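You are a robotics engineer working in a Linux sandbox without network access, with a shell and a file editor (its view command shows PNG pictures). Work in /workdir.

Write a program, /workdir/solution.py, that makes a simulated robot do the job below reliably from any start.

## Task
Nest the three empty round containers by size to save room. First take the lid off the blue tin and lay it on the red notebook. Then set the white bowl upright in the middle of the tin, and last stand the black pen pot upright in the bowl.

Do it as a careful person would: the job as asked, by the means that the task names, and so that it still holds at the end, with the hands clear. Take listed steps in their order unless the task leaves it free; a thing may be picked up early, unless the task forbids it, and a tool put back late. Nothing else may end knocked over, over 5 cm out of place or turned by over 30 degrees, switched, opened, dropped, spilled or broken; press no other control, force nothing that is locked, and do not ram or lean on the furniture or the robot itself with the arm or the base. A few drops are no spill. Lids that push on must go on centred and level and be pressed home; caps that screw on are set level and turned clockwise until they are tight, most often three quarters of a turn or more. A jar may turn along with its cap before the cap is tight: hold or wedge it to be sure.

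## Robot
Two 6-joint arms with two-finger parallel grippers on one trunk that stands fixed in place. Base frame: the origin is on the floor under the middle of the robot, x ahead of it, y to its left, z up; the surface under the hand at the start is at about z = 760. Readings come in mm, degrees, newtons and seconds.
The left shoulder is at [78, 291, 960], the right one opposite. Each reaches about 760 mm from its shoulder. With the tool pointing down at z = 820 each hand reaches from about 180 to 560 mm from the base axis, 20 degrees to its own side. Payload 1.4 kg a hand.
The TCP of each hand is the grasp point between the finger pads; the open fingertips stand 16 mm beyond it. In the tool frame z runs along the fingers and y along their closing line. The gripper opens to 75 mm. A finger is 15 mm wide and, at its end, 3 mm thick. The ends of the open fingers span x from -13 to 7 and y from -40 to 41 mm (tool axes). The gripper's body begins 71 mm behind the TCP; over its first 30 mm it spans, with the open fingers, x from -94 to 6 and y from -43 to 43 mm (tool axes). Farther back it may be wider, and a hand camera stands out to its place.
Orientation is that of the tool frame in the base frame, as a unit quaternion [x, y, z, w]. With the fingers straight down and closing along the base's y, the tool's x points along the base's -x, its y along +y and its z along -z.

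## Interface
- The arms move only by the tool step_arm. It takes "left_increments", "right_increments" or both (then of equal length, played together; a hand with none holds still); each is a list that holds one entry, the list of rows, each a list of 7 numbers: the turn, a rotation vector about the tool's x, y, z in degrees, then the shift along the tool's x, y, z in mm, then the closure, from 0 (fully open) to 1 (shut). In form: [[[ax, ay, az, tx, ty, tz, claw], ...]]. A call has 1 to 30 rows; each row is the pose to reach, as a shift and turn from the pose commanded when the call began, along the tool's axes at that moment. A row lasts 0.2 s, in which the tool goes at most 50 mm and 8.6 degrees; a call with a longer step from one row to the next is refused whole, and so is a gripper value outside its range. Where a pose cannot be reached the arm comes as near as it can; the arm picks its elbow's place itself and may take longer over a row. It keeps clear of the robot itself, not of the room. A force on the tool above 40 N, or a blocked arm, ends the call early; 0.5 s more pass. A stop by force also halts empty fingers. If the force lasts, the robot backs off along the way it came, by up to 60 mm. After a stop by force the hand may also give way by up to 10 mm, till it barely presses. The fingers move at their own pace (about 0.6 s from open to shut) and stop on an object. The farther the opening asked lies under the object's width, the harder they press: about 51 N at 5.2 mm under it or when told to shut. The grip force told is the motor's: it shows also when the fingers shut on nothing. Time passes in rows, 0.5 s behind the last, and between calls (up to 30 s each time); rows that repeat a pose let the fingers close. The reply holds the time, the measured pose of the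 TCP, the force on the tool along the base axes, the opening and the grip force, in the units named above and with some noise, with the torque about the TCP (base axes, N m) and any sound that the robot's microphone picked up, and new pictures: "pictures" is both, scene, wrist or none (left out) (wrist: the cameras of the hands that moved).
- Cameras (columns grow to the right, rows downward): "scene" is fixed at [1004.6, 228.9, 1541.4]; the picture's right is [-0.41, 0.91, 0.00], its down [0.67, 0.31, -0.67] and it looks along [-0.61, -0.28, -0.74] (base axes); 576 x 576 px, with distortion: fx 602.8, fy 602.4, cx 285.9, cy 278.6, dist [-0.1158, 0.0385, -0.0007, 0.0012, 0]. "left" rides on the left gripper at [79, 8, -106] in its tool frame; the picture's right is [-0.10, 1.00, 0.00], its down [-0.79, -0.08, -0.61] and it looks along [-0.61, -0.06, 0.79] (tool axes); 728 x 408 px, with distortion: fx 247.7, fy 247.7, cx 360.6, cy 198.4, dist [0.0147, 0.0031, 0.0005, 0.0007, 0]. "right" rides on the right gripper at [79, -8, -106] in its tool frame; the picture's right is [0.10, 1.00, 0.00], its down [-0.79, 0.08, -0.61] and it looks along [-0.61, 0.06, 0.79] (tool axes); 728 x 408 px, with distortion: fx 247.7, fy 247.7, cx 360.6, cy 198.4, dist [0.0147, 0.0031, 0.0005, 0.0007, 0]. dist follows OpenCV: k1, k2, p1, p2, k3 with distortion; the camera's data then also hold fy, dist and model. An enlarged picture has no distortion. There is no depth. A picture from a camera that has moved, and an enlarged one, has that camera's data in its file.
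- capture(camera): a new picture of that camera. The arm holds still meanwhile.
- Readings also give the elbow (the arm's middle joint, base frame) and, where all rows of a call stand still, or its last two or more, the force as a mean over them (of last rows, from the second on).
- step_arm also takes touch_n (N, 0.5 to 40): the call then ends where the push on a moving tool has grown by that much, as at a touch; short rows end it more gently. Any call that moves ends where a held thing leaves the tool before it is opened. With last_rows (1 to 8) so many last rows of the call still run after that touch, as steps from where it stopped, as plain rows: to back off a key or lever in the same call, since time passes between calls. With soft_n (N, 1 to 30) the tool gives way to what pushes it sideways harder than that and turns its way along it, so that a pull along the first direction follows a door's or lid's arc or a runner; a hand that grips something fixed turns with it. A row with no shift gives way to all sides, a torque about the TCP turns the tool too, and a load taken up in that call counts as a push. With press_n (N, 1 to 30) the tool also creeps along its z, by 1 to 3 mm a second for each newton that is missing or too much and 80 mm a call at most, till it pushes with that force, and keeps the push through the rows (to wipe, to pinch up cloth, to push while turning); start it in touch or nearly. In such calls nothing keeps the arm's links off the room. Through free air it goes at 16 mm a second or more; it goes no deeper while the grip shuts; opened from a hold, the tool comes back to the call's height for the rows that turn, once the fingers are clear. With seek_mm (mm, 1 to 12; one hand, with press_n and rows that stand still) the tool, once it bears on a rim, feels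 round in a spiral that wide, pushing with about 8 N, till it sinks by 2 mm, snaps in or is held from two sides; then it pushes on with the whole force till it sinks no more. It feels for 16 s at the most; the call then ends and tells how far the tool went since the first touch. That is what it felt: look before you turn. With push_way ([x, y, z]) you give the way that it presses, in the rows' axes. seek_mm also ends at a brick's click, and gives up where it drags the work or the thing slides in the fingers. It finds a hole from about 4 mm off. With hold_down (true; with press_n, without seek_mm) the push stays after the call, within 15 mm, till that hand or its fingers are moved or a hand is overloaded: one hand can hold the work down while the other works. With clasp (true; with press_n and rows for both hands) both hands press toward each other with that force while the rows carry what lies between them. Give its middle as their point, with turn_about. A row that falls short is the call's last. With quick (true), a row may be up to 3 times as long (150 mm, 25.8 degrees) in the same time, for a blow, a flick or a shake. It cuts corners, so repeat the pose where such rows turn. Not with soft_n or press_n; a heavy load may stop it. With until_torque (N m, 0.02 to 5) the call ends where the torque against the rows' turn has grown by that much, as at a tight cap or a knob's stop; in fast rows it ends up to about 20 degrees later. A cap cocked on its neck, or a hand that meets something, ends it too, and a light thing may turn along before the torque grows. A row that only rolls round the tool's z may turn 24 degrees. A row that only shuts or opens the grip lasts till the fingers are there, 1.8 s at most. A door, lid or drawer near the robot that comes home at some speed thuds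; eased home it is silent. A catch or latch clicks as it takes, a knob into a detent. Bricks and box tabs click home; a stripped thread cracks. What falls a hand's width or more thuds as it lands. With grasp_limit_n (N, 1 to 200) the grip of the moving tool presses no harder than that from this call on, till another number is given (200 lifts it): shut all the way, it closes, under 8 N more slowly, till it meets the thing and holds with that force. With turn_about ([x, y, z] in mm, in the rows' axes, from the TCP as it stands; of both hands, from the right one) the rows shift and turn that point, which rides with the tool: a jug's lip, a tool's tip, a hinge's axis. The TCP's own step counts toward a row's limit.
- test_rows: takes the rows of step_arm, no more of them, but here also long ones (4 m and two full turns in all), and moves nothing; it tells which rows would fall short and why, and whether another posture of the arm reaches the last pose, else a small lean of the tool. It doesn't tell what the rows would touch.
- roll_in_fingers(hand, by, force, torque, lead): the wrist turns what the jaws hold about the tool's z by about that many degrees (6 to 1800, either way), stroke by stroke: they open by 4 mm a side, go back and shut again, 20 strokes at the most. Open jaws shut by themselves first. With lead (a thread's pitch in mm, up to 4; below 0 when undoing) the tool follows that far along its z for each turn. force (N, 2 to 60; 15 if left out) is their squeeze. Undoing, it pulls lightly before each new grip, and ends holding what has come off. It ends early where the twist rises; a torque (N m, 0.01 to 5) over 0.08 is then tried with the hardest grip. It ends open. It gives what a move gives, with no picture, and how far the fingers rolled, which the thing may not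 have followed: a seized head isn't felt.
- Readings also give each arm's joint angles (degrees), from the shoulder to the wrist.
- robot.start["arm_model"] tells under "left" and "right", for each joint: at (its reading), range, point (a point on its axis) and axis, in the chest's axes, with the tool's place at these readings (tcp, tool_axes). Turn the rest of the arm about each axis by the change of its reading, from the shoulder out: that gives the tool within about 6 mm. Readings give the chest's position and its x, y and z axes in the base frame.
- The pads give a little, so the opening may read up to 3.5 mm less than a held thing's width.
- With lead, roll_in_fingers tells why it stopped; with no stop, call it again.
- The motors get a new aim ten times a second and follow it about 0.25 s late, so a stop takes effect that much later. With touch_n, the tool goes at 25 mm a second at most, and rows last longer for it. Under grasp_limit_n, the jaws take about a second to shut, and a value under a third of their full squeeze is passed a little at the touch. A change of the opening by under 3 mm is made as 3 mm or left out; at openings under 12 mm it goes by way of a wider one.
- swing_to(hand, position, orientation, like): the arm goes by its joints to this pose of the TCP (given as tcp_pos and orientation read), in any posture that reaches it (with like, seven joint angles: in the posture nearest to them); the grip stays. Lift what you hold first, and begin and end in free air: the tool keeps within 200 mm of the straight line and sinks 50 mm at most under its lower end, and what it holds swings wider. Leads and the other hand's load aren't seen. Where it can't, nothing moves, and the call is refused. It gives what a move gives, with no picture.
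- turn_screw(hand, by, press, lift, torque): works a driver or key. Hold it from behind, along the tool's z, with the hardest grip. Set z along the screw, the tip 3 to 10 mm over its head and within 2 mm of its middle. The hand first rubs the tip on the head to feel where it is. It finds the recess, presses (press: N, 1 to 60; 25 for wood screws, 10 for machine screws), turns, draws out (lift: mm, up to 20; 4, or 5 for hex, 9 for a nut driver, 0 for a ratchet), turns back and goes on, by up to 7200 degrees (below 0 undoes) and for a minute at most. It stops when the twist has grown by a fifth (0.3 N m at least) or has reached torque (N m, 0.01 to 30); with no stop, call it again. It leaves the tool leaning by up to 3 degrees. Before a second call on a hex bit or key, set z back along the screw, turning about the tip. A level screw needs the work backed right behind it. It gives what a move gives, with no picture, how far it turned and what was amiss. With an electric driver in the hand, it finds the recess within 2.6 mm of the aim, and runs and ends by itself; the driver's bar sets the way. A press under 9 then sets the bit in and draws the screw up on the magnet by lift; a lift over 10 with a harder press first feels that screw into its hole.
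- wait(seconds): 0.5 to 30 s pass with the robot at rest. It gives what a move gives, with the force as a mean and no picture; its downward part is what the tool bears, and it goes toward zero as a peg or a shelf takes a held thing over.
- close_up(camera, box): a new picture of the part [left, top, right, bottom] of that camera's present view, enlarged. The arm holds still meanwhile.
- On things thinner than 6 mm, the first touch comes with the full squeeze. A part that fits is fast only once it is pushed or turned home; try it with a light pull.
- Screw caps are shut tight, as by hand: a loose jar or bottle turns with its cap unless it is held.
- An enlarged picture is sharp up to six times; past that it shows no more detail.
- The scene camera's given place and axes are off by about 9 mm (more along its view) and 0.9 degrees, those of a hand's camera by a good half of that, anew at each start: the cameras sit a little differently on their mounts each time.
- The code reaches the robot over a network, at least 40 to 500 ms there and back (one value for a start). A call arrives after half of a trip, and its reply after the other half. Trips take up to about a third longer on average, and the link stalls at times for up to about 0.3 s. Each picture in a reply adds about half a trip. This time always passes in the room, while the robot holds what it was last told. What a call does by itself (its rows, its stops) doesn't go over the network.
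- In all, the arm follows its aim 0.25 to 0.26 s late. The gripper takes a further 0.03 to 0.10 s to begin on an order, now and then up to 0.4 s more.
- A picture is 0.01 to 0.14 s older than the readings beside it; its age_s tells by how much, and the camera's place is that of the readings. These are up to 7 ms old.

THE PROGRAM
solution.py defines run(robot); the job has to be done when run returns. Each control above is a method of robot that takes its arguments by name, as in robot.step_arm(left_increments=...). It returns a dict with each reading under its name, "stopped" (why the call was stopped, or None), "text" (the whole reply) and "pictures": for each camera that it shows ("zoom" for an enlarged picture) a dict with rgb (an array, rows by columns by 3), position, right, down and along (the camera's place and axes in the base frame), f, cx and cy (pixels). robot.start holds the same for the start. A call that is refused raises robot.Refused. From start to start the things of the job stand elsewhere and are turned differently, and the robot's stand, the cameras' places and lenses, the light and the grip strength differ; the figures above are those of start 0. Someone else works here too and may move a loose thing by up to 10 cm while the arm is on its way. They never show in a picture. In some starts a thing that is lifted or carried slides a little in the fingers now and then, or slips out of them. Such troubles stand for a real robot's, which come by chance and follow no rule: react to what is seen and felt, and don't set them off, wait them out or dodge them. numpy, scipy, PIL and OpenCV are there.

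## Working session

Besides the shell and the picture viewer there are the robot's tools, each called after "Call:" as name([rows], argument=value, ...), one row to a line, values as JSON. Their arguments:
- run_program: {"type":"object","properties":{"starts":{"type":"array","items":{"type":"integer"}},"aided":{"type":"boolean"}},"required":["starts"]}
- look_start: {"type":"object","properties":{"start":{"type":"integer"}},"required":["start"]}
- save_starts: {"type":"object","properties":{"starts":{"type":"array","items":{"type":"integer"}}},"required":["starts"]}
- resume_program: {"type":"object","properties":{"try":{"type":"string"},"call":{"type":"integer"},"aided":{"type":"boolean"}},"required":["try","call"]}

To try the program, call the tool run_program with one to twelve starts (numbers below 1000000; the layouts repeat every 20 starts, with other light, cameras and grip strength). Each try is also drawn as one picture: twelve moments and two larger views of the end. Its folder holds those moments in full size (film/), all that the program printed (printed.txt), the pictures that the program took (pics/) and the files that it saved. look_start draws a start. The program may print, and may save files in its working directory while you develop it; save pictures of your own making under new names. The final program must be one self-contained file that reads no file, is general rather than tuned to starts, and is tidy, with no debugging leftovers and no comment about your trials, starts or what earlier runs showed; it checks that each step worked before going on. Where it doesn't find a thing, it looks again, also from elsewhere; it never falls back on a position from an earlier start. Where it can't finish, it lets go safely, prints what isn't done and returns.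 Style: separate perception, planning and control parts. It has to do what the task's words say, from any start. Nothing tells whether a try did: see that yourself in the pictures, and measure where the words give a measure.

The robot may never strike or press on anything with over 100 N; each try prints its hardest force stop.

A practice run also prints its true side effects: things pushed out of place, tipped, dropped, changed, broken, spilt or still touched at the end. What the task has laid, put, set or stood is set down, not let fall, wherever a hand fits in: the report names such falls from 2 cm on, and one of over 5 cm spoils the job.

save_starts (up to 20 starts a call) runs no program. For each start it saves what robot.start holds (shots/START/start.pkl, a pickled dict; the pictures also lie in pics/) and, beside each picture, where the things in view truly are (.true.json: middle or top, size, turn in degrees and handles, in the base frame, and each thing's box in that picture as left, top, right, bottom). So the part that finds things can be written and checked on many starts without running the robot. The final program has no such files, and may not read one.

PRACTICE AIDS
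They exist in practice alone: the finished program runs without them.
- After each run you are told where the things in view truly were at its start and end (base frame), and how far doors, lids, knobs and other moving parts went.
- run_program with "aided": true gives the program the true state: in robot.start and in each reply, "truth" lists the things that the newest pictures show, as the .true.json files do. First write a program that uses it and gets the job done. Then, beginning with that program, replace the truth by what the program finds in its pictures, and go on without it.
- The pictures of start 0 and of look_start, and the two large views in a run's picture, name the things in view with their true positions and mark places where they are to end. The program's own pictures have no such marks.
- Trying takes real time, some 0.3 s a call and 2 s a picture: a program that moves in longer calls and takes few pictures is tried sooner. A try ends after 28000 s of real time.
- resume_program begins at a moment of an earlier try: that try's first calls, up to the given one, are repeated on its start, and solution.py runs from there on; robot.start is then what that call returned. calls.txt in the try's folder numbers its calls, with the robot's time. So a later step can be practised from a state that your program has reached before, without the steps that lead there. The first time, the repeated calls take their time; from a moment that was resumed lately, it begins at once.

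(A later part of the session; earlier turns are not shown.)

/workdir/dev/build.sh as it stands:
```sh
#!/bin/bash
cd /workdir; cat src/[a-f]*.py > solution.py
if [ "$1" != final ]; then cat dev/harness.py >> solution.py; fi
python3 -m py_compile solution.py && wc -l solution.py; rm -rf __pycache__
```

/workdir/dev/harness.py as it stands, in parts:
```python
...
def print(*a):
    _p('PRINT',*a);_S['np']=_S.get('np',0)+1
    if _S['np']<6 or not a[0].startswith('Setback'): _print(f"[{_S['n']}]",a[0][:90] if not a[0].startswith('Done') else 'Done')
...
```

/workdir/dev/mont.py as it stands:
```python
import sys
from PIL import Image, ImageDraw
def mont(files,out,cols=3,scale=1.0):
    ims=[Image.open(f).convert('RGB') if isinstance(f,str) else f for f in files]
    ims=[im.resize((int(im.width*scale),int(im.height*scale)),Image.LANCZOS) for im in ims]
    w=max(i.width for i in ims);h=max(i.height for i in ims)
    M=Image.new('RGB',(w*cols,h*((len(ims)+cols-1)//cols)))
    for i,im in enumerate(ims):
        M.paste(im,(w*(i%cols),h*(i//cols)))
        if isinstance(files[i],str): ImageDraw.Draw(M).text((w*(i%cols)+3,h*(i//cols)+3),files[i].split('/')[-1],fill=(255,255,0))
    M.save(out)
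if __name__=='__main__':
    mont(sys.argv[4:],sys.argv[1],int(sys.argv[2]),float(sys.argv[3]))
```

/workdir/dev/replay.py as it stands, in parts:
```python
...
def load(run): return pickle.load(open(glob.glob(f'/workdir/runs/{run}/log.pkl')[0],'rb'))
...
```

```bash
cd /workdir && cat src/f_job.py; ls runs/024_start138; sed -n 1,400p runs/024_start138/trace.txt | cut -c1-200 | awk 'NR>=60' | head -150
```

```text
@dataclass
class Load:
    """A thing in a hand; hold is its pose in the tool frame and origin the pose it was taken from."""
    thing: Thing
    arm: Arm
    hold: np.ndarray
    origin: np.ndarray
    setbacks: int = 0

    @property
    def pose(self):
        return self.arm.pose @ self.hold

    def upright_at(self, position):
        """The tool's pose that has the thing upright at that position."""
        return pose_of(position, aligned(self.pose, Z)[:3, :3]) @ inverse(self.hold)


class Job:
    """Puts each thing in its place in turn, looking before and after every move that matters."""

    ROUNDS = 20
    THINGS = (LID, TIN, BOWL, POT, NOTEBOOK)

    def __init__(self, robot):
        self.planner = Planner(robot.start)
        self.arms = {hand: Arm(robot, self.planner.arms[hand]) for hand in HANDS}
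        self.eyes = Eyes(robot, self.arms)
        self.poses, self.ground = self.eyes.poses, []
        self.load, self.tried = None, []

    def run(self):
        for _ in range(self.ROUNDS):
            try:
                if self.advance():
                    print("Done: the lid lies on the notebook, the bowl stands in the tin and the pen pot in the bowl.")
                    return
            except Setback as setback:
                print(f"Setback: {setback}.")
        self.give_up()

    def undone(self):
        return [thing for thing, seat in SEATS.items() if self.eyes.looks(thing) in self.eyes.missing
                or thing not in self.poses or seat not in self.poses or not is_in_place(thing, self.poses)]

    def advance(self):
        """Do the next step, or go on with the one that was cut short; tells whether all is done."""
        if self.load is not None:
            self.load.setbacks += 1
            self.watch_load()
            self.eyes.survey([thing for thing in self.THINGS if thing is not self.load.thing])
            if self.load.setbacks > 1 or SEATS[self.load.thing] in self.eyes.missing:
                self.put_aside()
        if self.load is None:
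            self.look_around()
            if not self.undone():
                return True
            thing = self.undone()[0]
            if self.eyes.looks(thing) in self.eyes.missing or len(self.poses) < len(self.THINGS):
                raise Setback(f"the {self.eyes.missing[0].name} is not to be seen")
            if thing is BOWL and is_over_its_seat(POT, self.poses[POT], self.poses):
                self.pick_up(POT, spare_spots(POT, self.poses[POT], self.poses, self.ground)[0])
                self.put_aside()
                return False
            self.pick_up(thing, goal_of(thing, self.poses))
        self.set_down(goal_of(self.load.thing, self.poses), SEATS[self.load.thing])
        return False

    def give_up(self):
        for action in (self.put_aside, self.lower_and_let_go, self.look_around):
            try:
                action()
            except Setback as setback:
                print(f"Setback: {setback}.")
        for thing in self.undone():
            print(f"Not done: the {thing.name} is not in its place at the {SEATS[thing].name}.")

    def travel(self, arm, tool):
        way = self.planner.route(arm.hand, arm.pose, tool, self.poses)
        if way is None:
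            raise Setback(f"the {arm.hand} arm finds no way")
        arm.follow(way, 32.0)

    def clear_hands(self):
        for arm in self.arms.values():
            if length(place(arm.kinematics.rest()) - place(arm.pose)) > 40.0:
                arm.opening = arm.opening or 35.0
                self.travel(arm, arm.kinematics.rest())

    def look_around(self):
        """With the hands clear, find every thing; the hands' cameras help where the scene camera fails."""
        self.clear_hands()
        self.eyes.survey(self.THINGS)
        if self.eyes.missing:
            self.eyes.survey(self.THINGS)
        for shape in self.eyes.missing:
            for point in self.eyes.whereabouts(shape):
                self.look_for(shape, point)
        self.ground += [place(pose) for pose in self.poses.values()]

    def look_for(self, shape, point):
        """As long as the shape is missing, have the nearer hand's camera search that part of the table."""
        arm = min(self.arms.values(), key=lambda arm: length(arm.kinematics.base - point))
        for outlook in arm.kinematics.outlooks(point):
            if shape in self.eyes.missing and self.planner.route(arm.hand, arm.pose, outlook, self.poses) is not None:
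                self.travel(arm, outlook)
                self.eyes.search_by_hand(shape, arm)
        self.clear_hands()

    def sight(self, arm, thing, spread, within):
        """Find the thing in the hand's camera, and learn from that where the hand truly is."""
        shape, known, view = self.eyes.looks(thing), self.poses[thing], self.eyes.wrist(arm)
        sighting = locate(view, shape, known, spread)
        if not sighting or length(shape.middle(sighting.pose) - shape.middle(known)) > within:
            raise Setback(f"the {thing.name} is not where it was")
        arm.learn(shape, inverse(arm.pose) @ sighting.pose, known, view.noise(place(known)), afresh=True)

    def pick_up(self, thing, goal):
        """Take the thing with a grasp that also serves for setting it down at the goal."""
        pose = self.poses[thing]
        grasps = self.planner.grasps(thing, self.poses, goal)
        if not grasps:
            raise Setback(f"no hand can take the {thing.name} to its place")
        grasp = min(grasps, key=lambda grasp: grasp.cost + 1.5 * sum(map(grasp.is_like, self.tried)))
        self.tried.append(grasp)
        arm, tool = self.arms[grasp.hand], grasp.tool
        look, near = self.planner.stations(tool, pose[:3, 2])
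        arm.opening = PINCHES[thing].opening
        self.travel(arm, look)
        stand_by = arm.joints
        try:
            self.sight(arm, thing, Eyes.UNSURE, 45.0)
            arm.settle(near, 20.0, 4.0)
            stand_by = arm.joints
            self.sight(arm, thing, (4.0, 4.0, 1.5), 14.0)
            arm.settle(tool, 8.0, 3.0)
            self.sight(arm, thing, (3.0, 3.0, 1.2), 9.0)
            arm.settle(tool, 5.0, 2.0)
            nearest = arm.kinematics.drawn_in(tool)
            if arm.distance_to(nearest) > 5.0 or level_distance(nearest, tool) > PINCHES[thing].play:
                raise Setback(f"the {arm.hand} hand does not get to the {thing.name}")
            arm.set_fingers(0.0)
            if not arm.holds_something:
                raise Setback(f"the fingers missed the {thing.name}")
        except Setback:
            self.eyes.failures.append(pose)
            arm.set_fingers(PINCHES[thing].opening)
            arm.follow(arm.kinematics.pose(stand_by), 10.0)
            arm.kinematics.forget()
            raise
        self.load = Load(thing, arm, inverse(arm.pose) @ pose, pose)
        arm.bear(thing.newtons, place(self.load.hold @ pose_of(0.45 * thing.rim * Z)))
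        arm.settle(moved(arm.pose, 25.0 * Z), 8.0, 8.0)
        self.watch_load()

    def watch_load(self, seat=None):
        """Measure how the thing sits in the hand and where it is; tells whether it was seen against its seat."""
        load, arm, thing = self.load, self.load.arm, self.load.thing
        self.poses[thing] = load.pose
        if not arm.holds_something:
            self.load = None
            arm.take_up_again()
            raise Setback(f"the {thing.name} is no longer in the hand")
        tool, wrist = arm.pose, self.eyes.wrist(arm)
        close = locate_held(wrist, thing, tool, load.hold)
        if close:
            load.hold = inverse(tool) @ close.pose
        around = [thing.surface(load.pose)] + ([seat.surface(self.poses[seat])] if seat in (TIN, BOWL) else [])
        scene = self.eyes.scene(np.vstack(around))
        far = locate(scene, thing, load.pose, (7.0, 7.0, 3.0)) or locate(scene, thing, load.pose, Eyes.UNSURE)
        if far:
            surprise = length(np.cross(place(far.pose) - place(load.pose), scene.axes[2])) > 12.0
            arm.learn(thing, load.hold, far.pose, scene.noise(place(far.pose)), afresh=surprise)
        self.poses[thing] = load.pose
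        if seat is NOTEBOOK:
            self.eyes.search(NOTEBOOK, self.eyes.scene())
        if seat in (None, NOTEBOOK):
            return bool(close or far)
        from_afar = self.eyes.confirm(seat, Eyes.STANDING, scene) and bool(far)
        known, wrist.things = self.poses[seat], {**self.poses, thing: tool @ load.hold}
        below = locate(wrist, seat, tool @ inverse(arm.pose) @ known, (3.0, 3.0, 1.0) if from_afar else Eyes.LOOSE)
        if below:
            arm.learn(seat, inverse(tool) @ below.pose, known, 6.0 * wrist.noise(place(known)), afresh=not from_afar)
            self.poses[thing] = load.pose
        return from_afar or bool(below)

    def set_down(self, goal, seat=None):
        """Carry the load to the goal, which follows its seat, and lower it in stages."""
        load, arm, thing = self.load, self.load.arm, self.load.thing
        way = self.planner.carry(arm.hand, thing, load.hold, arm.pose, goal, self.poses)
        if way is None:
            raise Setback(f"the {thing.name} can't be carried to its place")
        arm.follow(way, 16.0)
        seen = seat is None
        for height in (25.0, 8.0, -1.5):
            seen |= self.watch_load(seat)
            before, goal = goal, goal if seat is None else goal_of(thing, self.poses)
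            if not seen or level_distance(goal, before) > 20.0:
                raise Setback(f"the {seat.name} is not where it was")
            over = load.upright_at((*place(goal)[:2], place(load.pose)[2]))
            arm.settle(over, 8.0, 4.0 if height > 0 else 2.5)
            if height > 0:
                arm.settle(load.upright_at(place(goal) + height * Z), 10.0, 2.5)
            else:
                arm.follow(load.upright_at(place(goal) + height * Z), 3.0)
        self.watch_load()
        aside, above = 10.0 if seat in (TIN, BOWL) else 25.0, 16.0 if load.setbacks else 9.0
        if level_distance(load.pose, goal) > aside or place(load.pose)[2] > place(goal)[2] + above:
            raise Setback(f"the {thing.name} did not come to its place")
        self.let_go()

    def let_go(self):
        load, arm = self.load, self.load.arm
        arm.unload()
        self.poses[load.thing], self.load = load.pose, None
        arm.set_fingers(PINCHES[load.thing].release)
        arm.follow(standing_off(arm.pose, 40.0, 0.0), 10.0)

    def put_aside(self):
        """Set the load down on a free part of the table that the hand can reach."""
        load = self.load
        if load is None:
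            return
        for spot in spare_spots(load.thing, load.origin, self.poses, self.ground):
            if self.planner.carry(load.arm.hand, load.thing, load.hold, load.arm.pose, spot, self.poses) is not None:
                self.set_down(spot)
                return
        raise Setback(f"there is no place for the {load.thing.name}")

    def lower_and_let_go(self):
        """Put the load down on whatever is under it."""
        load = self.load
        if load is not None:
            floor = moved(load.arm.pose, -300.0 * Z)
            rise = Obstacles(without(self.poses, load.thing)).lift(floor, carried_balls(load.thing, load.hold), -2.0)
            load.arm.follow(moved(floor, rise * Z), 4.0)
            self.let_go()


def run(robot):
    Job(robot).run()
calls.txt
film
film.png
log.pkl
pics
printed.txt
solution.py
trace.txt
[46 77s]   locate scene tin OK [ 470.9 -111.1  758.8] lean 0.5 d [-0.1 -0.3 -1.2] dt 0.5 seen 1.00 sup 0.80 sc 1.84 0.4s T [ 476. -108.  785.] foot 760.0 tilt 0
[47 77s]   locate scene bowl OK [666.4  39.3 760.1] lean 0.5 d [ 0.1 -0.   0.1] dt 0.5 seen 1.00 sup 1.00 sc 2.24 0.2s T [670.  42. 794.] foot 760.0 tilt 0
[48 77s]   locate scene pen pot OK [ 765.7 -192.1  762.4] lean 0.4 d [1.  1.3 2.5] dt 0.4 seen 1.00 sup 0.72 sc 0.93 0.3s T [ 769. -188.  809.] foot 760.0 tilt 0
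[49 77s]   search notebook missing []
[49 77s]   survey []tin [ 472.3 -110.6  760. ] 0.0; lid [ 296.  -351.7  773. ] 0.0; bowl [666.8  39.  760. ] 0.0; pen pot [ 764.3 -193.1  760. ] 0.0; notebook [ 292. -356.  773.] 0.0;
[49 77s] pick_up bowl
[49 77s]   grasps [('left', 1.9, 40), ('left', 2.0, 34), ('left', 2.0, 40)]
[52 89s]   locate left bowl OK [659.9  56.3 739.9] lean 4.6 d [ -2.   15.2 -20.3] dt 4.6 seen 0.60 sup 1.00 sc 2.21 0.1s T [670.  42. 794.] foot 760.0 tilt 0
[52 89s]   learn left err [ -0.4  -0.8  -0.3  -2.4  -0.4   0.5 -11.7  -0.3  -0.3]
[53 92s]   settle [586.6  12.3 864.7] miss [-1.   0.3  0.7] [0.1 0.3 0.2] slack 22 trim [0. 0. 0. 0. 0. 0.]
[54 92s]   locate left bowl OK [671.6  34.1 763.3] lean 3.9 d [ 4.  -0.5  3.2] dt 3.9 seen 0.46 sup 0.62 sc 1.46 0.2s T [670.  42. 794.] foot 760.0 tilt 0
[54 92s]   learn left err [ -0.8  -0.8  -0.2  -0.4   1.6   2.  -10.5  -6.3   0.5]
[55 95s]   settle [597.4  12.9 828.5] miss [-1.  -1.   2.2] [-0.  -0.1 -0. ] slack 23 trim [0. 0. 0. 0. 0. 0.]
[56 95s]   locate left bowl OK [666.   41.4 759. ] lean 3.2 d [ 1.2 -0.7 -1.1] dt 3.2 seen 0.56 sup 0.91 sc 1.92 0.3s T [670.  42. 794.] foot 760.0 tilt 0
[56 95s]   learn left err [ -0.6  -0.6  -0.1  -2.9   0.3   1.3 -17.5  -0.6  -0.8]
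[58 102s]   settle [598.9  14.3 828.4] miss [0.4 0.5 2.1] [ 0.1 -0.3 -0.1] slack 17 trim [-0.1  0.3  0.  -0.   0.1 -0. ]
[59 104s]   set_fingers (0.0,) width 4.0
[61 110s]   settle [597.5  13.8 849.3] miss [-0.9  0.5 -3.4] [ 0.3  0.4 -0. ] slack 14 trim [ 0.  -0.2 -0.1 -0.1 -0.  -0. ]
[62 110s]   locate left bowl OK [663.3  38.1 780.2] lean 2.0 d [-0.3 -1.5 -1.1] dt 1.6 seen 0.53 sup 0.84 sc 1.98 0.1s T [667.  43. 812.] foot 775.0 tilt 2
[63 110s]   locate scene bowl OK [662.3  39.9 778.6] lean 2.3 d [-0.7  1.9 -1.6] dt 0.3 seen 0.90 sup 0.96 sc 2.09 0.2s T [667.  43. 812.] foot 775.0 tilt 2
[63 110s]   learn left err [ -0.5  -0.6  -0.1  -2.7   0.3   1.3 -17.6   0.2  -0.9]
[63 110s] set_down tin
[64 114s] STOPPED step_arm stopped in row 10 (left hand): the held thing left the tool; the commanded pose is now the measured one | right_elbow: [88.1, -319.9, 1223.8] left joints allow a turn about 
[65 115s] PRINT Setback: the left arm stopped: stopped in row 10 (left hand): the held thing left the tool; the commanded pose is now the measured one.
[66 116s] PRINT Setback: the bowl is no longer in the hand.
[66 116s] look_around
[69 126s]   locate scene lid OK [ 295.8 -351.8  772.9] lean 0.3 d [-0.2 -0.1 -0.1] dt 0.3 seen 1.00 sup 0.88 sc 1.77 0.2s T [ 301. -350.  790.] foot 773.0 tilt 0
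[70 126s]   locate scene tin OK [ 472.5 -110.3  760.5] lean 0.3 d [0.5 0.1 0.5] dt 0.3 seen 0.75 sup 0.92 sc 1.89 1.4s T [ 476. -108.  785.] foot 760.0 tilt 0
[71 126s]   locate scene bowl FAIL [656.2  25.8 833.5] lean 1.8 d [ 11.8  24.7 -10.5] dt 2.4 seen 1.00 sup 0.38 sc 0.61 0.4s T [631.  24. 794.] foot 760.0 tilt 0
[72 126s]   locate scene pen pot OK [ 765.7 -192.2  762.3] lean 0.4 d [0.9 1.1 2.3] dt 0.4 seen 1.00 sup 0.71 sc 0.91 0.4s T [ 769. -188.  809.] foot 760.0 tilt 0
[75 126s]   locate scene bowl OK [626.9  20.7 760. ] lean 0.4 d [-0.6  0.5  0. ] dt 0.4 seen 1.00 sup 1.00 sc 2.30 0.2s T [631.  24. 794.] foot 760.0 tilt 0
[76 126s]   locate scene bowl OK [ 492.  -101.4  770. ] lean 0.3 d [11.8  6.4 10. ] dt 0.3 seen 1.00 sup 0.59 sc 1.48 0.3s T [631.  24. 794.] foot 760.0 tilt 0
[77 126s]   locate scene bowl OK [ 492.4 -101.3  770.4] lean 0.2 d [-39.8 -13.4  10.4] dt 0.2 seen 1.00 sup 0.60 sc 1.48 0.4s T [631.  24. 794.] foot 760.0 tilt 0
[78 126s]   locate scene bowl FAIL [659.6  28.3 807.3] lean 6.4 d [ 11.4  19.8 -37.1] dt 6.7 seen 1.00 sup 0.37 sc 0.72 0.3s T [631.  24. 794.] foot 760.0 tilt 0
[79 126s]   locate scene bowl OK [626.9  20.7 760. ] lean 0.4 d [-0.3  0.  -0.7] dt 0.1 seen 1.00 sup 1.00 sc 2.30 0.2s T [631.  24. 794.] foot 760.0 tilt 0
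[80 126s]   locate scene bowl OK [626.9  20.7 760. ] lean 0.5 d [-0.4  0.  -0.9] dt 0.1 seen 1.00 sup 1.00 sc 2.30 0.2s T [631.  24. 794.] foot 760.0 tilt 0
[81 126s]   locate scene bowl OK [626.9  20.7 760. ] lean 0.4 d [-0.1  0.1 -0.4] dt 0.1 seen 1.00 sup 1.00 sc 2.30 0.4s T [631.  24. 794.] foot 760.0 tilt 0
[81 126s]   search bowl missing ['notebook']
[81 126s]   search notebook missing []
[81 126s]   survey []tin [ 472.3 -110.6  760. ] 0.0; lid [ 295.9 -351.7  773. ] 0.0; bowl [627.4  20.5 760. ] 0.0; pen pot [ 764.3 -193.1  760. ] 0.0; notebook [ 292. -356.  773.] 0.0;
[81 126s] pick_up bowl
[81 126s]   grasps [('right', 1.5, 19), ('right', 1.5, 34), ('right', 1.5, 34)]
[84 147s]   locate right bowl OK [631.3  24.7 763. ] lean 0.9 d [3.4 3.4 3. ] dt 0.9 seen 0.85 sup 1.00 sc 2.48 0.1s T [631.  24. 794.] foot 760.0 tilt 0
[84 147s]   learn right err [-0.1  0.1  0.9  2.9 -2.   0.2  7.7  3.5 -0.8]
[85 150s]   settle [546.5   4.  864.6] miss [ 1.7 -1.2  0.4] [-0.5 -0.2  0.1] slack 17 trim [0. 0. 0. 0. 0. 0.]
[86 150s]   locate right bowl OK [628.2  20.2 759.7] lean 0.2 d [ 0.7 -0.1 -0.2] dt 0.2 seen 0.86 sup 1.00 sc 2.27 0.2s T [631.  24. 794.] foot 760.0 tilt 0
[86 150s]   learn right err [-0.2  0.1  0.9  2.9 -1.8  0.3  7.4  3.3 -0.7]
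[87 153s]   settle [554.4   6.4 826.1] miss [-0.8 -2.3  0.3] [-0.1 -0.6 -0. ] slack 17 trim [0. 0. 0. 0. 0. 0.]
[88 153s]   locate right bowl OK [628.1  20.4 760.1] lean 0.1 d [ 0.6 -0.1  0.1] dt 0.1 seen 0.84 sup 1.00 sc 2.26 0.2s T [631.  24. 794.] foot 760.0 tilt 0
[88 153s]   learn right err [-0.1  0.1  0.9  3.  -1.8  0.2  7.1  3.3 -0.7]
[89 157s]   settle [555.7   7.9 827. ] miss [ 0.4 -0.8  1.1] [-0.3 -0.   0. ] slack 17 trim [ 0.   0.1 -0.1  0.   0.   0. ]
[90 158s]   set_fingers (0.0,) width 5.0
[92 164s]   settle [556.2   7.  845.4] miss [ 0.2 -0.7 -6.5] [-0.2 -0.3  0.1] slack 17 trim [-0.  -0.3 -0.2  0.4  0.2 -0. ]
[93 164s]   locate right bowl OK [626.1  18.6 777. ] lean 1.7 d [ 0.4 -0.1 -1.8] dt 1.9 seen 0.71 sup 1.00 sc 2.22 0.2s T [630.  23. 809.] foot 772.0 tilt 2
[94 164s]   locate scene bowl OK [625.1  19.5 774.9] lean 2.0 d [-0.6  0.7 -2.1] dt 0.4 seen 0.90 sup 1.00 sc 2.27 0.4s T [630.  23. 809.] foot 772.0 tilt 2
[94 164s]   learn right err [-0.1  0.1  0.9  3.  -1.7  0.3  7.8  3.8 -0.6]
[94 164s] set_down tin
[95 169s] STOPPED step_arm stopped in row 14 (right hand): the held thing left the tool; the commanded pose is now the measured one | ht_elbow: [239.0, -220.8, 1157.1] right joints allow a turn about 
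[96 170s] PRINT Setback: the right arm stopped: stopped in row 14 (right hand): the held thing left the tool; the commanded pose is now the measured one.
[97 171s] PRINT Setback: the bowl is no longer in the hand.
[97 171s] look_around
[100 180s]   locate scene lid OK [ 295.8 -351.8  772.9] lean 0.3 d [-0.1 -0.1 -0.1] dt 0.3 seen 1.00 sup 0.88 sc 1.77 0.2s T [ 301. -350.  790.] foot 773.0 tilt 0
[101 180s]   locate scene tin OK [ 470.2 -111.9  759.2] lean 0.6 d [-1.8 -1.7 -0.8] dt 0.6 seen 0.64 sup 0.94 sc 1.93 0.8s T [ 474. -109.  785.] foot 760.0 tilt 0
[102 180s]   locate scene bowl FAIL [620.7  11.1 843. ] lean 7.2 d [  8.    9.3 -17.3] dt 4.9 seen 1.00 sup 0.34 sc 0.73 0.2s T [564.   6. 796.] foot 757.0 tilt 4
[103 180s]   locate scene pen pot OK [ 765.7 -192.2  762.3] lean 0.4 d [0.9 1.1 2.3] dt 0.4 seen 1.00 sup 0.72 sc 0.93 0.3s T [ 769. -188.  809.] foot 760.0 tilt 0
[106 180s]   locate scene bowl OK [557.3   0.3 760.9] lean 4.3 d [0.5 0.3 0.7] dt 4.3 seen 1.00 sup 0.88 sc 2.09 0.2s T [564.   6. 796.] foot 757.0 tilt 4
[107 180s]   locate scene bowl OK [ 491.1 -102.4  770.2] lean 0.1 d [11.   5.5 10.2] dt 0.1 seen 1.00 sup 0.61 sc 1.49 0.3s T [564.   6. 796.] foot 757.0 tilt 4
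[108 180s]   locate scene bowl FAIL [627.7  36.9 748.1] lean 3.6 d [  0.3  14.5 -12.1] dt 3.6 seen 1.00 sup 0.09 sc 0.11 0.2s T [564.   6. 796.] foot 757.0 tilt 4
[109 180s]   locate scene bowl OK [558.1   0.3 761.8] lean 4.3 d [-43.3   3.1 -98.2] dt 7.4 seen 1.00 sup 0.88 sc 2.08 0.3s T [564.   6. 796.] foot 757.0 tilt 4
[110 180s]   locate scene bowl OK [557.3   0.2 760.9] lean 4.4 d [-0.4  0.1 -0.8] dt 0.3 seen 1.00 sup 0.90 sc 2.09 0.3s T [564.   6. 796.] foot 757.0 tilt 4
[111 180s]   locate scene bowl OK [557.3   0.3 760.8] lean 4.4 d [-0.4  0.1 -0.8] dt 0.4 seen 1.00 sup 0.91 sc 2.08 0.2s T [564.   6. 796.] foot 757.0 tilt 4
[112 180s]   locate scene bowl OK [557.3   0.2 760.9] lean 4.4 d [-0.4  0.1 -0.8] dt 0.1 seen 1.00 sup 0.90 sc 2.08 0.2s T [564.   6. 796.] foot 757.0 tilt 4
[112 180s]   search bowl missing ['notebook']
[112 180s]   search notebook missing []
[112 180s]   survey []tin [ 471.1 -112.1  760. ] 0.0; lid [ 295.9 -351.7  773. ] 0.0; bowl [556.7   0.1 760. ] 4.4; pen pot [ 764.3 -193.1  760. ] 0.0; notebook [ 292. -356.  773.] 0.0;
[112 180s] pick_up bowl
[112 180s]   grasps [('left', 0.8, 16), ('left', 0.8, 20), ('left', 0.9, 16)]
[115 202s]   locate left bowl OK [555.5   8.7 762.8] lean 2.5 d [-1.9  6.2  2.9] dt 2.2 seen 0.86 sup 1.00 sc 2.07 0.2s T [564.   6. 796.] foot 757.0 tilt 4
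[115 202s]   learn left err [ -0.4  -0.3  -0.1  -3.5  -1.4   0.7 -15.7   1.5  -1.5]
[116 205s]   settle [491.4  54.1 862.4] miss [-1.2  0.3 -1.2] [ 0.1 -0.2  0.4] slack 32 trim [0. 0. 0. 0. 0. 0.]
[117 205s]   locate left bowl OK [557.6  -1.1 759.7] lean 4.1 d [ 0.9 -1.6 -0.3] dt 0.3 seen 0.78 sup 1.00 sc 2.07 0.1s T [564.   6. 796.] foot 757.0 tilt 4
[117 205s]   learn left err [ -0.3  -0.3  -0.   -3.6  -1.6   0.6 -16.8   3.   -1.6]
[118 208s]   settle [502.5  46.4 825.3] miss [2.1 0.3 0.1] [ 0.1 -0.   0.1] slack 32 trim [0. 0. 0. 0. 0. 0.]
[119 208s]   locate left bowl OK [557.7  -0.7 760.4] lean 4.4 d [ 1.1 -0.9  0.4] dt 0.2 seen 0.82 sup 1.00 sc 1.99 0.2s T [564.   6. 796.] foot 757.0 tilt 4
[119 208s]   learn left err [ -0.3  -0.3   0.   -3.8  -1.6   0.5 -18.3   3.9  -1.7]
[119 208s]   settle [501.3  47.2 824.7] miss [ 1.   1.1 -0.4] [-0. -0.  0.] slack 32 trim [0. 0. 0. 0. 0. 0.]
[120 210s]   set_fingers (0.0,) width 4.7
[122 216s]   settle [501.2  47.9 844.8] miss [-1.5  2.6 -5.6] [ 0.9 -0.1 -0.2] slack 32 trim [-0.1 -0.3 -0.2 -0.1  0.1 -0. ]
[123 216s]   locate left bowl OK [554.6   2.8 777.8] lean 5.0 d [ 0.9 -0.5 -0.5] dt 0.6 seen 0.67 sup 1.00 sc 2.05 0.1s T [561.   7. 813.] foot 772.0 tilt 4
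[124 216s]   locate scene bowl OK [553.3   1.8 778.4] lean 5.1 d [-1.  -1.2  0.6] dt 0.2 seen 0.86 sup 0.86 sc 1.92 0.2s T [561.   7. 813.] foot 772.0 tilt 4
[124 216s]   learn left err [ -0.3  -0.4  -0.   -3.6  -1.6   0.5 -18.3   3.3  -1.6]
[124 216s] set_down tin
[125 221s] STOPPED step_arm stopped in row 11 (left hand): the held thing left the tool; the commanded pose is now the measured one |  right_elbow: [86.0, -318.0, 1224.1] left joints allow a turn abou
[126 222s] PRINT Setback: the left arm stopped: stopped in row 11 (left hand): the held thing left the tool; the commanded pose is now the measured one.
[127 223s] PRINT Setback: the bowl is no longer in the hand.
[127 223s] look_around
[131 237s]   locate scene lid OK [ 295.8 -351.8  772.9] lean 0.3 d [-0.1 -0.1 -0.1] dt 0.3 seen 1.00 sup 0.88 sc 1.76 0.3s T [ 301. -350.  790.] foot 773.0 tilt 0
[132 237s]   locate scene tin OK [ 466.  -114.7  754.2] lean 0.9 d [-4.4 -3.1 -5.8] dt 0.9 seen 0.56 sup 0.99 sc 1.98 0.3s T [ 474. -110.  785.] foot 760.0 tilt 0
[133 237s]   locate scene bowl FAIL [558.  -29.4 863.6] lean 8.5 d [-6.  -4.3 -3.9] dt 4.3 seen 1.00 sup 0.15 sc 0.05 0.3s T [511.  41. 794.] foot 760.0 tilt 0
[134 237s]   locate scene pen pot OK [ 765.7 -192.1  762.3] lean 0.3 d [0.9 1.1 2.3] dt 0.3 seen 1.00 sup 0.73 sc 0.93 0.4s T [ 769. -188.  809.] foot 760.0 tilt 0
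[137 237s]   locate scene bowl OK [505.7  37.3 758. ] lean 0.9 d [-1.6 -1.9 -2.1] dt 0.9 seen 1.00 sup 0.99 sc 2.35 0.2s T [511.  41. 794.] foot 760.0 tilt 0
[138 237s]   locate scene bowl OK [ 491.  -102.8  770.2] lean 0.1 d [15.   5.1 10.2] dt 0.1 seen 1.00 sup 0.62 sc 1.47 0.3s T [511.  41. 794.] foot 760.0 tilt 0
[139 237s]   locate scene bowl OK [ 491.3 -102.8  770.6] lean 0.1 d [-40.8 -10.9  10.6] dt 0.1 seen 1.00 sup 0.59 sc 1.46 0.3s T [511.  41. 794.] foot 760.0 tilt 0
[140 237s]   locate scene bowl FAIL [571.1 -61.2 866.7] lean 4.5 d [  7.4 -50.6  -0.3] dt 8.8 seen 0.77 sup 0.46 sc 0.84 0.3s T [511.  41. 794.] foot 760.0 tilt 0
[141 237s]   locate scene bowl OK [ 491.1 -102.8  770.4] lean 0.1 d [9.1 6.1 7. ] dt 3.5 seen 1.00 sup 0.59 sc 1.47 0.4s T [511.  41. 794.] foot 760.0 tilt 0
[142 237s]   locate scene bowl OK [505.8  37.3 758. ] lean 0.9 d [-0.1  0.1 -0.5] dt 0.2 seen 1.00 sup 0.99 sc 2.36 0.2s T [511.  41. 794.] foot 760.0 tilt 0
[143 237s]   locate scene bowl OK [505.8  37.3 758. ] lean 0.9 d [-0.1  0.1 -0.4] dt 0.1 seen 1.00 sup 0.99 sc 2.36 0.2s T [511.  41. 794.] foot 760.0 tilt 0
[143 237s]   search bowl missing ['notebook']
[143 237s]   search notebook missing []
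[143 237s]   survey []tin [ 471.1 -113.1  760. ] 0.0; lid [ 295.9 -351.7  773. ] 0.0; bowl [507.9  38.4 760. ] 0.0; pen pot [ 764.3 -193.1  760. ] 0.0; notebook [ 292. -356.  773.] 0.0;
[143 237s] pick_up bowl
[143 237s]   grasps [('right', 0.5, 19), ('right', 0.5, 16), ('right', 0.7, 25)]
[146 259s]   locate right bowl OK [506.7  36.1 760.6] lean 0.6 d [-1.8 -2.   0.6] dt 0.6 seen 0.89 sup 1.00 sc 2.58 0.2s T [511.  41. 794.] foot 760.0 tilt 0
[146 259s]   learn right err [-0.2  0.2  0.9  3.1 -1.2  0.3 10.7  4.8 -0.4]
[147 263s]   settle [427.1  22.3 865.3] miss [1.4 0.8 0.9] [ 0.2 -0.1  0. ] slack 49 trim [0. 0. 0. 0. 0. 0.]
[148 263s]   locate right bowl OK [509.   37.5 760.2] lean 0.2 d [ 1.2 -1.1  0.2] dt 0.2 seen 0.69 sup 1.00 sc 2.52 0.2s T [511.  41. 794.] foot 760.0 tilt 0
[148 263s]   learn right err [-0.1  0.2  0.9  3.2 -1.4  0.2  9.8  5.7 -0.4]
[151 273s]   settle [436.8  24.2 824.7] miss [ 0.3  0.5 -1.4] [0.3 0.  0.2] slack 54 trim [ 0.  -0.2  0.2  0.3 -0.  -0. ]
[152 273s]   locate right bowl OK [506.7  40.3 760.4] lean 0.2 d [-1.1  1.8  0.4] dt 0.2 seen 0.88 sup 0.93 sc 2.45 0.2s T [511.  41. 794.] foot 760.0 tilt 0
[152 273s]   learn right err [-0.2  0.2  0.9  3.1 -1.6  0.2 10.1  4.9 -0.5]
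[153 277s]   settle [435.9  25.1 825.2] miss [-0.5  1.4 -0.8] [ 0.  -0.3 -0.3] slack 54 trim [-0.1 -0.2  0.2  0.5 -0.1  0.1]
[154 278s]   set_fingers (0.0,) width 4.7
[156 284s]   settle [439.4  27.1 848.1] miss [ 2.4  2.3 -2.2] [ 0.5 -0.3  0.3] slack 50 trim [ 0.  -0.3  0.2  0.5 -0.  -0.1]
[157 284s]   locate right bowl OK [510.1  41.2 782.5] lean 0.4 d [-0.4  0.4 -0.8] dt 0.3 seen 0.69 sup 1.00 sc 2.47 0.2s T [512.  44. 815.] foot 781.0 tilt 0
[158 284s]   locate scene bowl OK [506.4  40.9 779.6] lean 0.8 d [-2.6  0.3 -3. ] dt 1.1 seen 0.92 sup 1.00 sc 2.32 0.2s T [512.  44. 815.] foot 780.0 tilt 0
[158 284s]   learn right err [-0.1  0.2  0.9  3.6 -1.4  0.2 11.3  6.  -0.2]
[158 284s] set_down tin
[159 288s] STOPPED step_arm stopped in row 10 (right hand): the held thing left the tool; the commanded pose is now the measured one | ht_elbow: [176.0, -184.0, 1181.0] right joints allow a turn about
[160 289s] PRINT Setback: the right arm stopped: stopped in row 10 (right hand): the held thing left the tool; the commanded pose is now the measured one.
[161 290s] PRINT Setback: the bowl is no longer in the hand.
[161 290s] look_around
[164 301s]   locate scene lid OK [ 295.8 -351.8  772.9] lean 0.3 d [-0.1 -0.1 -0.1] dt 0.3 seen 1.00 sup 0.88 sc 1.77 0.2s T [ 301. -350.  790.] foot 773.0 tilt 0
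[165 301s]   locate scene tin OK [ 468.3 -114.   757.1] lean 0.7 d [-2.2 -0.8 -2.9] dt 0.7 seen 0.78 sup 0.84 sc 1.92 0.3s T [ 474. -110.  785.] foot 760.0 tilt 0
[166 301s]   locate scene bowl FAIL [518.9  50.9 869.5] lean 1.5 d [ 0.3 21.   2.7] dt 2.8 seen 1.00 sup 0.31 sc 0.48 0.3s T [457.  43. 794.] foot 760.0 tilt 0
[167 301s]   locate scene pen pot OK [ 765.7 -192.2  762.2] lean 0.4 d [0.9 1.1 2.2] dt 0.4 seen 1.00 sup 0.74 sc 0.93 0.4s T [ 769. -188.  809.] foot 760.0 tilt 0
[170 301s]   locate scene bowl OK [453.7  39.5 759.9] lean 0.9 d [ 1.5  0.5 -0.1] dt 0.9 seen 1.00 sup 1.00 sc 2.45 0.3s T [457.  43. 794.] foot 760.0 tilt 0
[171 301s]   locate scene bowl OK [ 490.6 -103.5  769.7] lean 0.4 d [10.2  4.2  9.7] dt 0.4 seen 1.00 sup 0.58 sc 1.37 0.4s T [457.  43. 794.] foot 760.0 tilt 0
[172 301s]   locate scene bowl OK [ 491.  -103.3  770.1] lean 0.3 d [-41.3 -11.6  10.1] dt 0.3 seen 1.00 sup 0.58 sc 1.37 0.4s T [457.  43. 794.] foot 760.0 tilt 0
[173 301s]   locate scene bowl OK [454.6  39.5 760.8] lean 0.9 d [ -62.6   10.7 -106. ] dt 4.2 seen 1.00 sup 1.00 sc 2.46 0.3s T [457.  43. 794.] foot 760.0 tilt 0
[174 301s]   locate scene bowl OK [524.7 -87.8 810.6] lean 8.5 d [4.3 2.1 6.2] dt 2.0 seen 1.00 sup 0.55 sc 1.34 0.4s T [457.  43. 794.] foot 760.0 tilt 0
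[175 301s]   locate scene bowl OK [523.4 -88.3 809.3] lean 8.8 d [2.7 1.  3.8] dt 1.6 seen 1.00 sup 0.58 sc 1.33 0.4s T [457.  43. 794.] foot 760.0 tilt 0
[176 301s]   locate scene bowl OK [453.6  39.5 759.8] lean 0.8 d [-0.3  0.2 -0.5] dt 0.1 seen 1.00 sup 0.99 sc 2.44 0.3s T [457.  43. 794.] foot 760.0 tilt 0
[176 301s]   search bowl missing ['notebook']
[176 301s]   search notebook missing []
[176 301s]   survey []tin [ 471.2 -112.9  760. ] 0.0; lid [ 295.9 -351.7  773. ] 0.0; bowl [453.5  40.4 760. ] 0.0; pen pot [ 764.3 -193.1  760. ] 0.0; notebook [ 292. -356.  773.] 0.0;
[176 301s] pick_up bowl
[176 301s]   grasps [('right', 0.4, 19), ('right', 0.4, 16), ('right', 0.6, 19)]
[179 323s]   locate right bowl OK [453.3  39.4 759.7] lean 0.1 d [-0.3 -1.2 -0.3] dt 0.1 seen 0.86 sup 1.00 sc 2.61 0.2s T [457.  43. 794.] foot 760.0 tilt 0
[179 323s]   learn right err [-0.1  0.2  0.8  3.7 -1.4  0.  11.7  6.9 -0.1]
[180 327s]   settle [369.1  34.  864.5] miss [-0.6 -0.5  0.1] [ 0.   0.4 -0. ] slack 51 trim [0. 0. 0. 0. 0. 0.]
```

```bash
cd /workdir && cat dev/harness.py; cat dev/common.py | head -60; sed -n 55,70p runs/024_start138/calls.txt | cut -c1-250
```

```text
# ---- development harness (not part of the final program) ----
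import pickle, time, traceback, zlib
np.set_printoptions(precision=1, suppress=True, linewidth=200)
_LOG=[];_OUT=open('trace.txt','w');_S={'n':0,'truth':{},'t0':time.time(),'clock':0}
_NAMES={'lid':'lid','tin':'notions tin','bowl':'button bowl','pen pot':'pen pot','notebook':'notebook'}
def _p(*a): _OUT.write(f"[{_S['n']} {_S['clock']:.0f}s] "+' '.join(str(x) for x in a)+'\n');_OUT.flush()
_print=print
def print(*a):
    _p('PRINT',*a);_S['np']=_S.get('np',0)+1
    if _S['np']<6 or not a[0].startswith('Setback'): _print(f"[{_S['n']}]",a[0][:90] if not a[0].startswith('Done') else 'Done')
def _tr(name):
    o=_S['truth'].get(_NAMES.get(name))
    if not o: return ''
    return f"T {np.array(o['centre'])} foot {o['foot_top_z'][0]} tilt {o.get('tilt')}"
class _Robot:
    def __init__(s,r): s.r=r;s.start=r.start;s.Refused=r.Refused;s._t(r.start)
    def _t(s,rep):
        for o in rep.get('truth') or []:
            if 'foot_top_z' in o: _S['truth'][o['name']]=o
        if 'clock' in rep: _S['clock']=rep['clock']
    def __getattr__(s,k):
        f=getattr(s.r,k)
        def g(**kw):
            _S['n']+=1
            try: rep=f(**kw)
            except s.r.Refused as e: _p('REFUSED',k,e);raise
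            s._t(rep)
            if rep.get('stopped'): _p('STOPPED',k,rep['stopped'],'|',rep['text'][-300:].replace('\n',' '))
            if 'out of reach' in rep.get('text',''): _p('REACH',[l for l in rep['text'].split('\n') if 'out of reach' in l])
            if 'sound' in rep.get('text','').lower(): _p('SOUND',[l for l in rep['text'].split('\n') if 'sound' in l.lower()])
            if k in('capture','close_up'): _S['pic']=(_S['n'],kw['camera'],k)
            if k=='step_arm':
                h='left' if 'left_increments' in kw else 'right'
                _LOG.append(('step',_S['n'],kw,{a:b for a,b in rep.items() if a not in('pictures','text')}))
            return rep
        return g
_View=View.__init__
def _vi(self,picture,correction=np.eye(4)):
    _View(self,picture,correction);self.tag=_S.get('pic');self.args=(picture,correction)
View.__init__=_vi
_locate=locate;_seen={}
def locate(view,thing,expected,spread,*a,**k):
    t=time.time();g=_locate(view,thing,expected,spread,*a,**k)
    if thing.name=='fingers':
        _p('  fingers',f'{g.support:.2f}',place(inverse(expected)@g.pose));return g
    if 1:
        pic={a:b for a,b in view.args[0].items() if a!='rgb'};key=id(view.args[0]['rgb']),view.tag
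        if key not in _seen: _seen[key]=cv2.imencode('.png',np.ascontiguousarray(view.args[0]['rgb']))[1]
        _LOG.append(('locate',_S['n'],dict(png=_seen[key],pic=pic,corr=view.args[1],free=zlib.compress(view.free.tobytes()),things={t.name:p for t,p in view.things.items()},
            name='seated' if thing is SEATED_LID else thing.name,expected=expected,spread=spread,res=(g.pose,g.seen,g.support,g.score,bool(g)),truth=dict(_S['truth']),tag=view.tag)))
    _p('  locate',view.tag and view.tag[1],'seated' if thing is SEATED_LID else thing.name,'OK' if g else 'FAIL',place(g.pose),f'lean {lean(g.pose):.1f} d',thing.middle(g.pose)-thing.middle(expected),
       f'dt {angle_between(g.pose[:3,2],expected[:3,2]):.1f} seen {g.seen:.2f} sup {g.support:.2f} sc {g.score:.2f} {time.time()-t:.1f}s',_tr(thing.name))
    return g
def _wrap(cls,name,after=None):
    f=getattr(cls,name)
    def g(self,*a,**k):
        if after is None: _p(name,*[x.name for x in a if isinstance(x,Thing)])
        r=f(self,*a,**k)
        if after: _p(' ',name,after(self,r,*a))
        return r
    setattr(cls,name,g)
for _n in ('pick_up','set_down','put_aside','look_around','give_up'): _wrap(Job,_n)
_wrap(Arm,'set_fingers',lambda s,r,*a:f'{a} width {s.width}')
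_wrap(Arm,'learn',lambda s,r,*a:f'{s.hand} err {s.kinematics.error}')
_wrap(Arm,'settle',lambda s,r,*a:f'{place(s.pose)} miss {place(s.pose)-place(a[0])} {turn_vector(inverse(a[0])@s.pose)} slack {s.kinematics.slack(a[0]):.0f} trim {s.trim}')
_wrap(Arm,'unload',lambda s,r,*a:f'{place(s.pose)}')
_wrap(Planner,'grasps',lambda s,r,*a:[(g.hand,round(float(g.cost),1),round(float(180-lean(g.tool)))) for g in r[:3]])
_wrap(Eyes,'search',lambda s,r,*a:f'{a[0].name} missing {[t.name for t in s.missing]}')
_wrap(Eyes,'search_by_hand',lambda s,r,*a:f'{a[0].name} missing {[t.name for t in s.missing]}')
_wrap(Eyes,'survey',lambda s,r,*a:str([t.name for t in s.missing])+' '.join(f'{t.name} {place(p)} {lean(p):.1f};' for t,p in s.poses.items()))
_run=run
def run(robot):
    try: _run(_Robot(robot))
    except BaseException: _p(traceback.format_exc());_print(traceback.format_exc()[-600:])
    finally:
        pickle.dump(_LOG,open('log.pkl','wb'));_print('calls',_S['n'],'clock',_S['clock'],'real',int(time.time()-_S['t0']))
import pickle,json,time,sys,glob
sys.path.insert(0,'/workdir/dev')
from mont import *
exec(''.join(open(f).read() for f in sorted(glob.glob('/workdir/src/[a-%s]*.py'%globals().get('UPTO','f')))))
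np.set_printoptions(precision=1, suppress=True, linewidth=200)
NAMES={LID:'lid',SEATED_LID:'lid',TIN:'notions tin',BOWL:'button bowl',POT:'pen pot',NOTEBOOK:'notebook'}
def truth(r): return {o['name']:o for o in r['truth'] if 'foot_top_z' in o}
def tpose(r,k):
    o=truth(r)[NAMES[k]];return pose_of(o['centre'][:2]+[o['foot_top_z'][0]])
def start(s):
    st=pickle.load(open(f'/workdir/shots/{s}/start.pkl','rb'));st['truth']=json.load(open(f'/workdir/shots/{s}/pics/000_scene.true.json'))['things'];return st
def toolpose(r,hand): return pose_of(r[hand+'_tcp_pos'],Rotation.from_quat(r[hand+'_orientation']).as_matrix())
def draw(view,thing,pose,col=(0,255,0),im=None):
    if im is None:
        im=view.rgb.astype(np.uint8).copy();im[view.free==0]=im[view.free==0]//4*3+np.uint8([40,0,40])
    e=edges_of(thing,pose,view)
    for p,s in zip(view.project(e.middles),view.sees(e.middles,thing)):
        if np.abs(p).max()<5000: cv2.circle(im,(int(round(p[0]*8)),int(round(p[1]*8))),10,col if s else (255,0,0),-1,cv2.LINE_AA,3)
    return im
55 95.1 s step_arm
56 95.4 s capture
57 99.0 s step_arm
58 102.4 s step_arm
59 104.3 s step_arm
60 106.7 s step_arm
61 110.0 s step_arm
62 110.3 s capture
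63 110.8 s close_up
64 114.3 s step_arm
65 115.2 s swing_to
66 116.1 s swing_to
67 121.1 s step_arm
68 126.0 s step_arm
69 126.2 s close_up
70 126.8 s close_up
```

View /workdir/runs/024_start138/film.png

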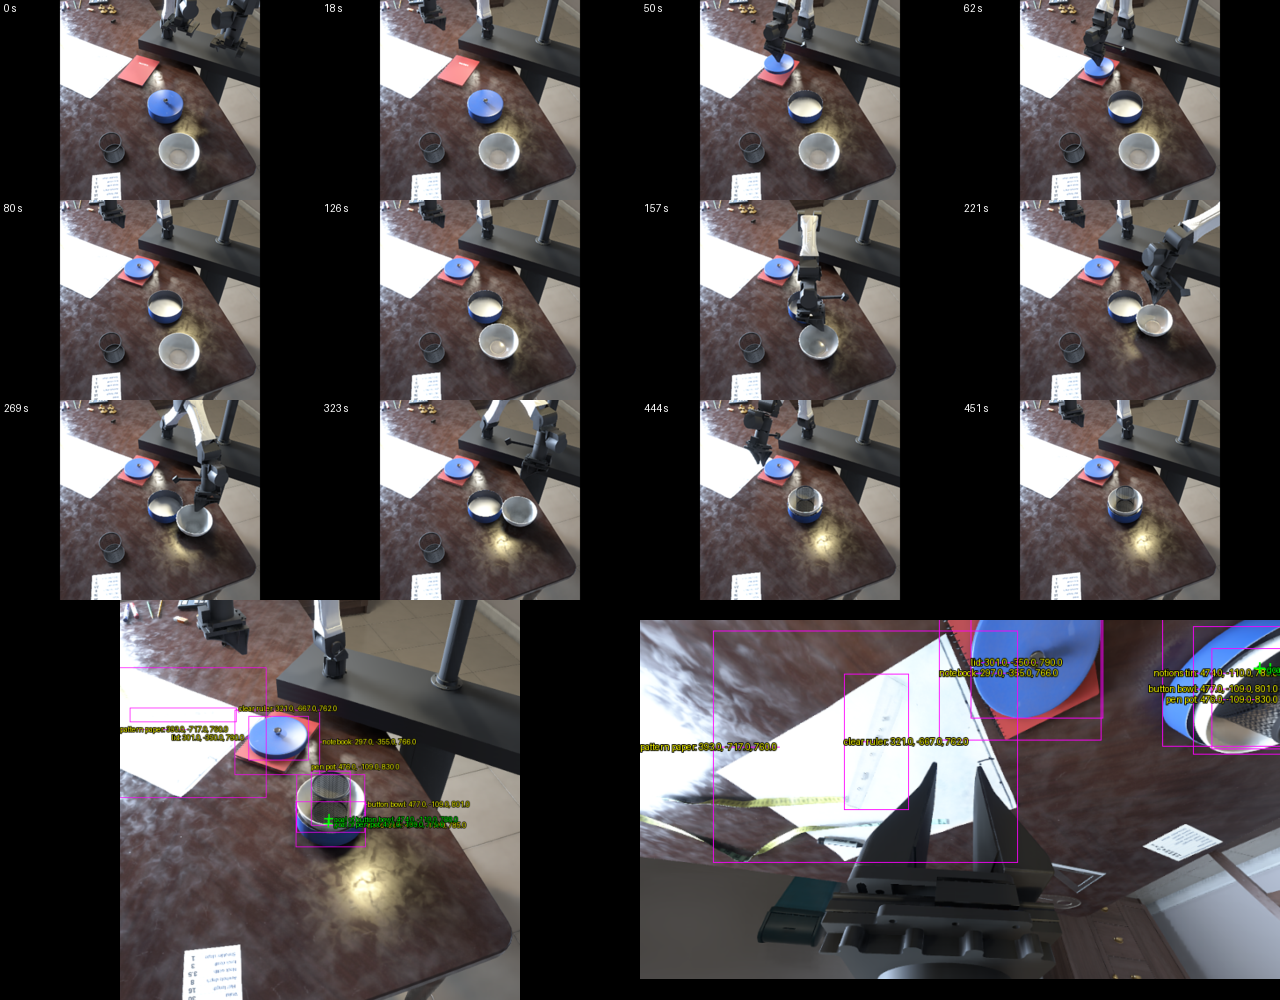

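```bash
cd /workdir && cat > /tmp/slips.py <<'EOF'
import pickle,glob,numpy as np,os
for d in sorted(glob.glob('runs/02[1-4]_start*'))+sorted(glob.glob('runs/01[5-9]_start*')):
    if not os.path.exists(d+'/log.pkl'): continue
    L=pickle.load(open(d+'/log.pkl','rb'))
    out=[];prev=None
    for e in L:
        if e[0]!='step': continue
        kw,rep=e[2],e[3]
        h='left' if 'left_increments' in kw else 'right'
        rows=kw[h+'_increments'][0]
        shut=rows[-1][6]>0.99
        if shut and not prev: out.append(f"|{h[0]} w{rep[h+'_gripper_width']:.1f} F{rep[h+'_finger_force']:.0f}")
        if rep.get('stopped'): out.append(f"SLIP@{e[1]} z{rep[h+'_tcp_pos'][2]:.0f} w{rep[h+'_gripper_width']:.1f}")
        prev=shut
    print(d[5:],' '.join(out))
EOF
python3 /tmp/slips.py
```

```text
021_start118 |l w4.2 F56 |r w6.0 F56
022_start118 |l w4.2 F56 |r w8.2 F56
023_start102 |r w19.8 F54 |l w4.5 F54 |r w5.8 F54 SLIP@103 z963 w0.0 |r w5.1 F54
023_start115 |r w19.7 F56 |l w3.1 F56 |r w4.6 F56
023_start120 |r w19.8 F51 |l w4.0 F52 |r w6.9 F51
023_start121 |r w20.2 F60 |l w4.1 F59 |l w7.0 F58
023_start123 |r w20.1 F56 |l w4.5 F57 SLIP@64 z890 w0.0 |l w3.9 F57 |r w3.8 F57
023_start124 |r w20.0 F49 |l w3.0 F50 |r w4.4 F50
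023_start125 |r w19.9 F54 |l w4.6 F54 |r w5.0 F54
023_start126 |r w20.0 F54 |l w4.1 F54 |r w5.2 F54
023_start127 |r w19.8 F53 |l w4.5 F53 |r w5.4 F53
023_start129 |r w20.1 F56 |r w4.6 F57 |l w5.3 F57
023_start131 |r w20.0 F54 |l w4.0 F54 |r w4.1 F54
023_start132 |r w19.8 F56 |l w4.2 F56 |r w5.3 F56
024_start112 |r w19.6 F55 |l w3.0 F56 |r w5.5 F56
024_start120 |r w19.8 F51 |l w4.0 F51 |r w5.6 F51
024_start122 |r w19.8 F55 |l w4.6 F54 |r w5.3 F54
024_start128 |r w19.8 F50 |l w4.6 F50 |r w4.6 F50
024_start130 |r w20.0 F53 |l w4.7 F53 |r w4.4 F53
024_start133 |r w19.8 F50 |r w4.5 F50 |r w4.7 F50
024_start134 |r w19.9 F60 |l w3.0 F58 |r w4.3 F58
024_start135 |r w20.0 F56 |l w4.5 F56 |r w3.5 F56
024_start136 |r w20.0 F55 |r w3.2 F55 |r w4.6 F55
024_start137 |r w20.0 F51 |l w4.4 F51 |r w3.4 F51
024_start138 |r w19.8 F56 |l w4.0 F56 SLIP@64 z895 w0.0 |r w5.0 F56 SLIP@95 z937 w0.0 |l w4.7 F56 SLIP@125 z923 w0.0 |r w4.7 F56 SLIP@159 z939 w0.0 |r w4.7 F56 |r w5.6 F55
024_start139 |l w20.0 F57 |l w4.4 F56 |l w4.4 F56
015_start1 |r w19.7 F58 |l w3.2 F58 |l w0.0 F40 |r w4.0 F60 |l w5.6 F60
015_start13 |r w20.0 F50 |r w0.0 F36 |r w20.0 F49 |l w4.4 F50 |l w0.0 F34 |r w4.8 F50
015_start4 |r w19.8 F49 |l w4.8 F50 |r w5.2 F50 |r w0.0 F34 |l w5.2 F50
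015_start6 |r w20.1 F54 |l w3.6 F53 |r w4.8 F54 SLIP@132 z988 w0.0 |r w4.5 F54
015_start8 |r w19.8 F50 |l w4.7 F50 |r w4.1 F50 |r w0.0 F38 |r w6.7 F50
017_start10 |r w19.9 F53 |l w3.1 F53 |r w3.4 F53
017_start13 |r w20.0 F50 |r w0.0 F37 |r w20.0 F50 |l w4.8 F50 |l w0.0 F39 |l w3.2 F50 |r w4.8 F50
017_start2 |r w19.7 F54 |l w4.9 F55 |l w0.0 F42 |l w4.6 F54 |r w5.4 F54 |r w0.0 F42 |r w4.9 F54
017_start4 |r w20.0 F51 |l w4.8 F50 |r w5.2 F50 |r w0.0 F34 |r w4.8 F50
017_start8 |r w19.8 F50 |l w4.5 F50 |r w4.1 F50 |r w0.0 F38 |r w3.1 F50
017_start9 |r w19.9 F56 |r w4.7 F57 |l w5.5 F57
```

```bash
cd /workdir && dev/build.sh final && awk 'length>120' solution.py | wc -l && (python3 -m pyflakes solution.py 2>&1 | head) ; grep -n "open(\|pickle\|truth" solution.py; mkdir -p dev/v7 && cp -r src solution.py dev/v7/ && md5sum solution.py; tail -5 solution.py
```

```text
1554 solution.py
0
python3.13: No module named pyflakes
7350f9c54ace6048f5d091028f237ec9  solution.py
            self.let_go()


def run(robot):
    Job(robot).run()
```

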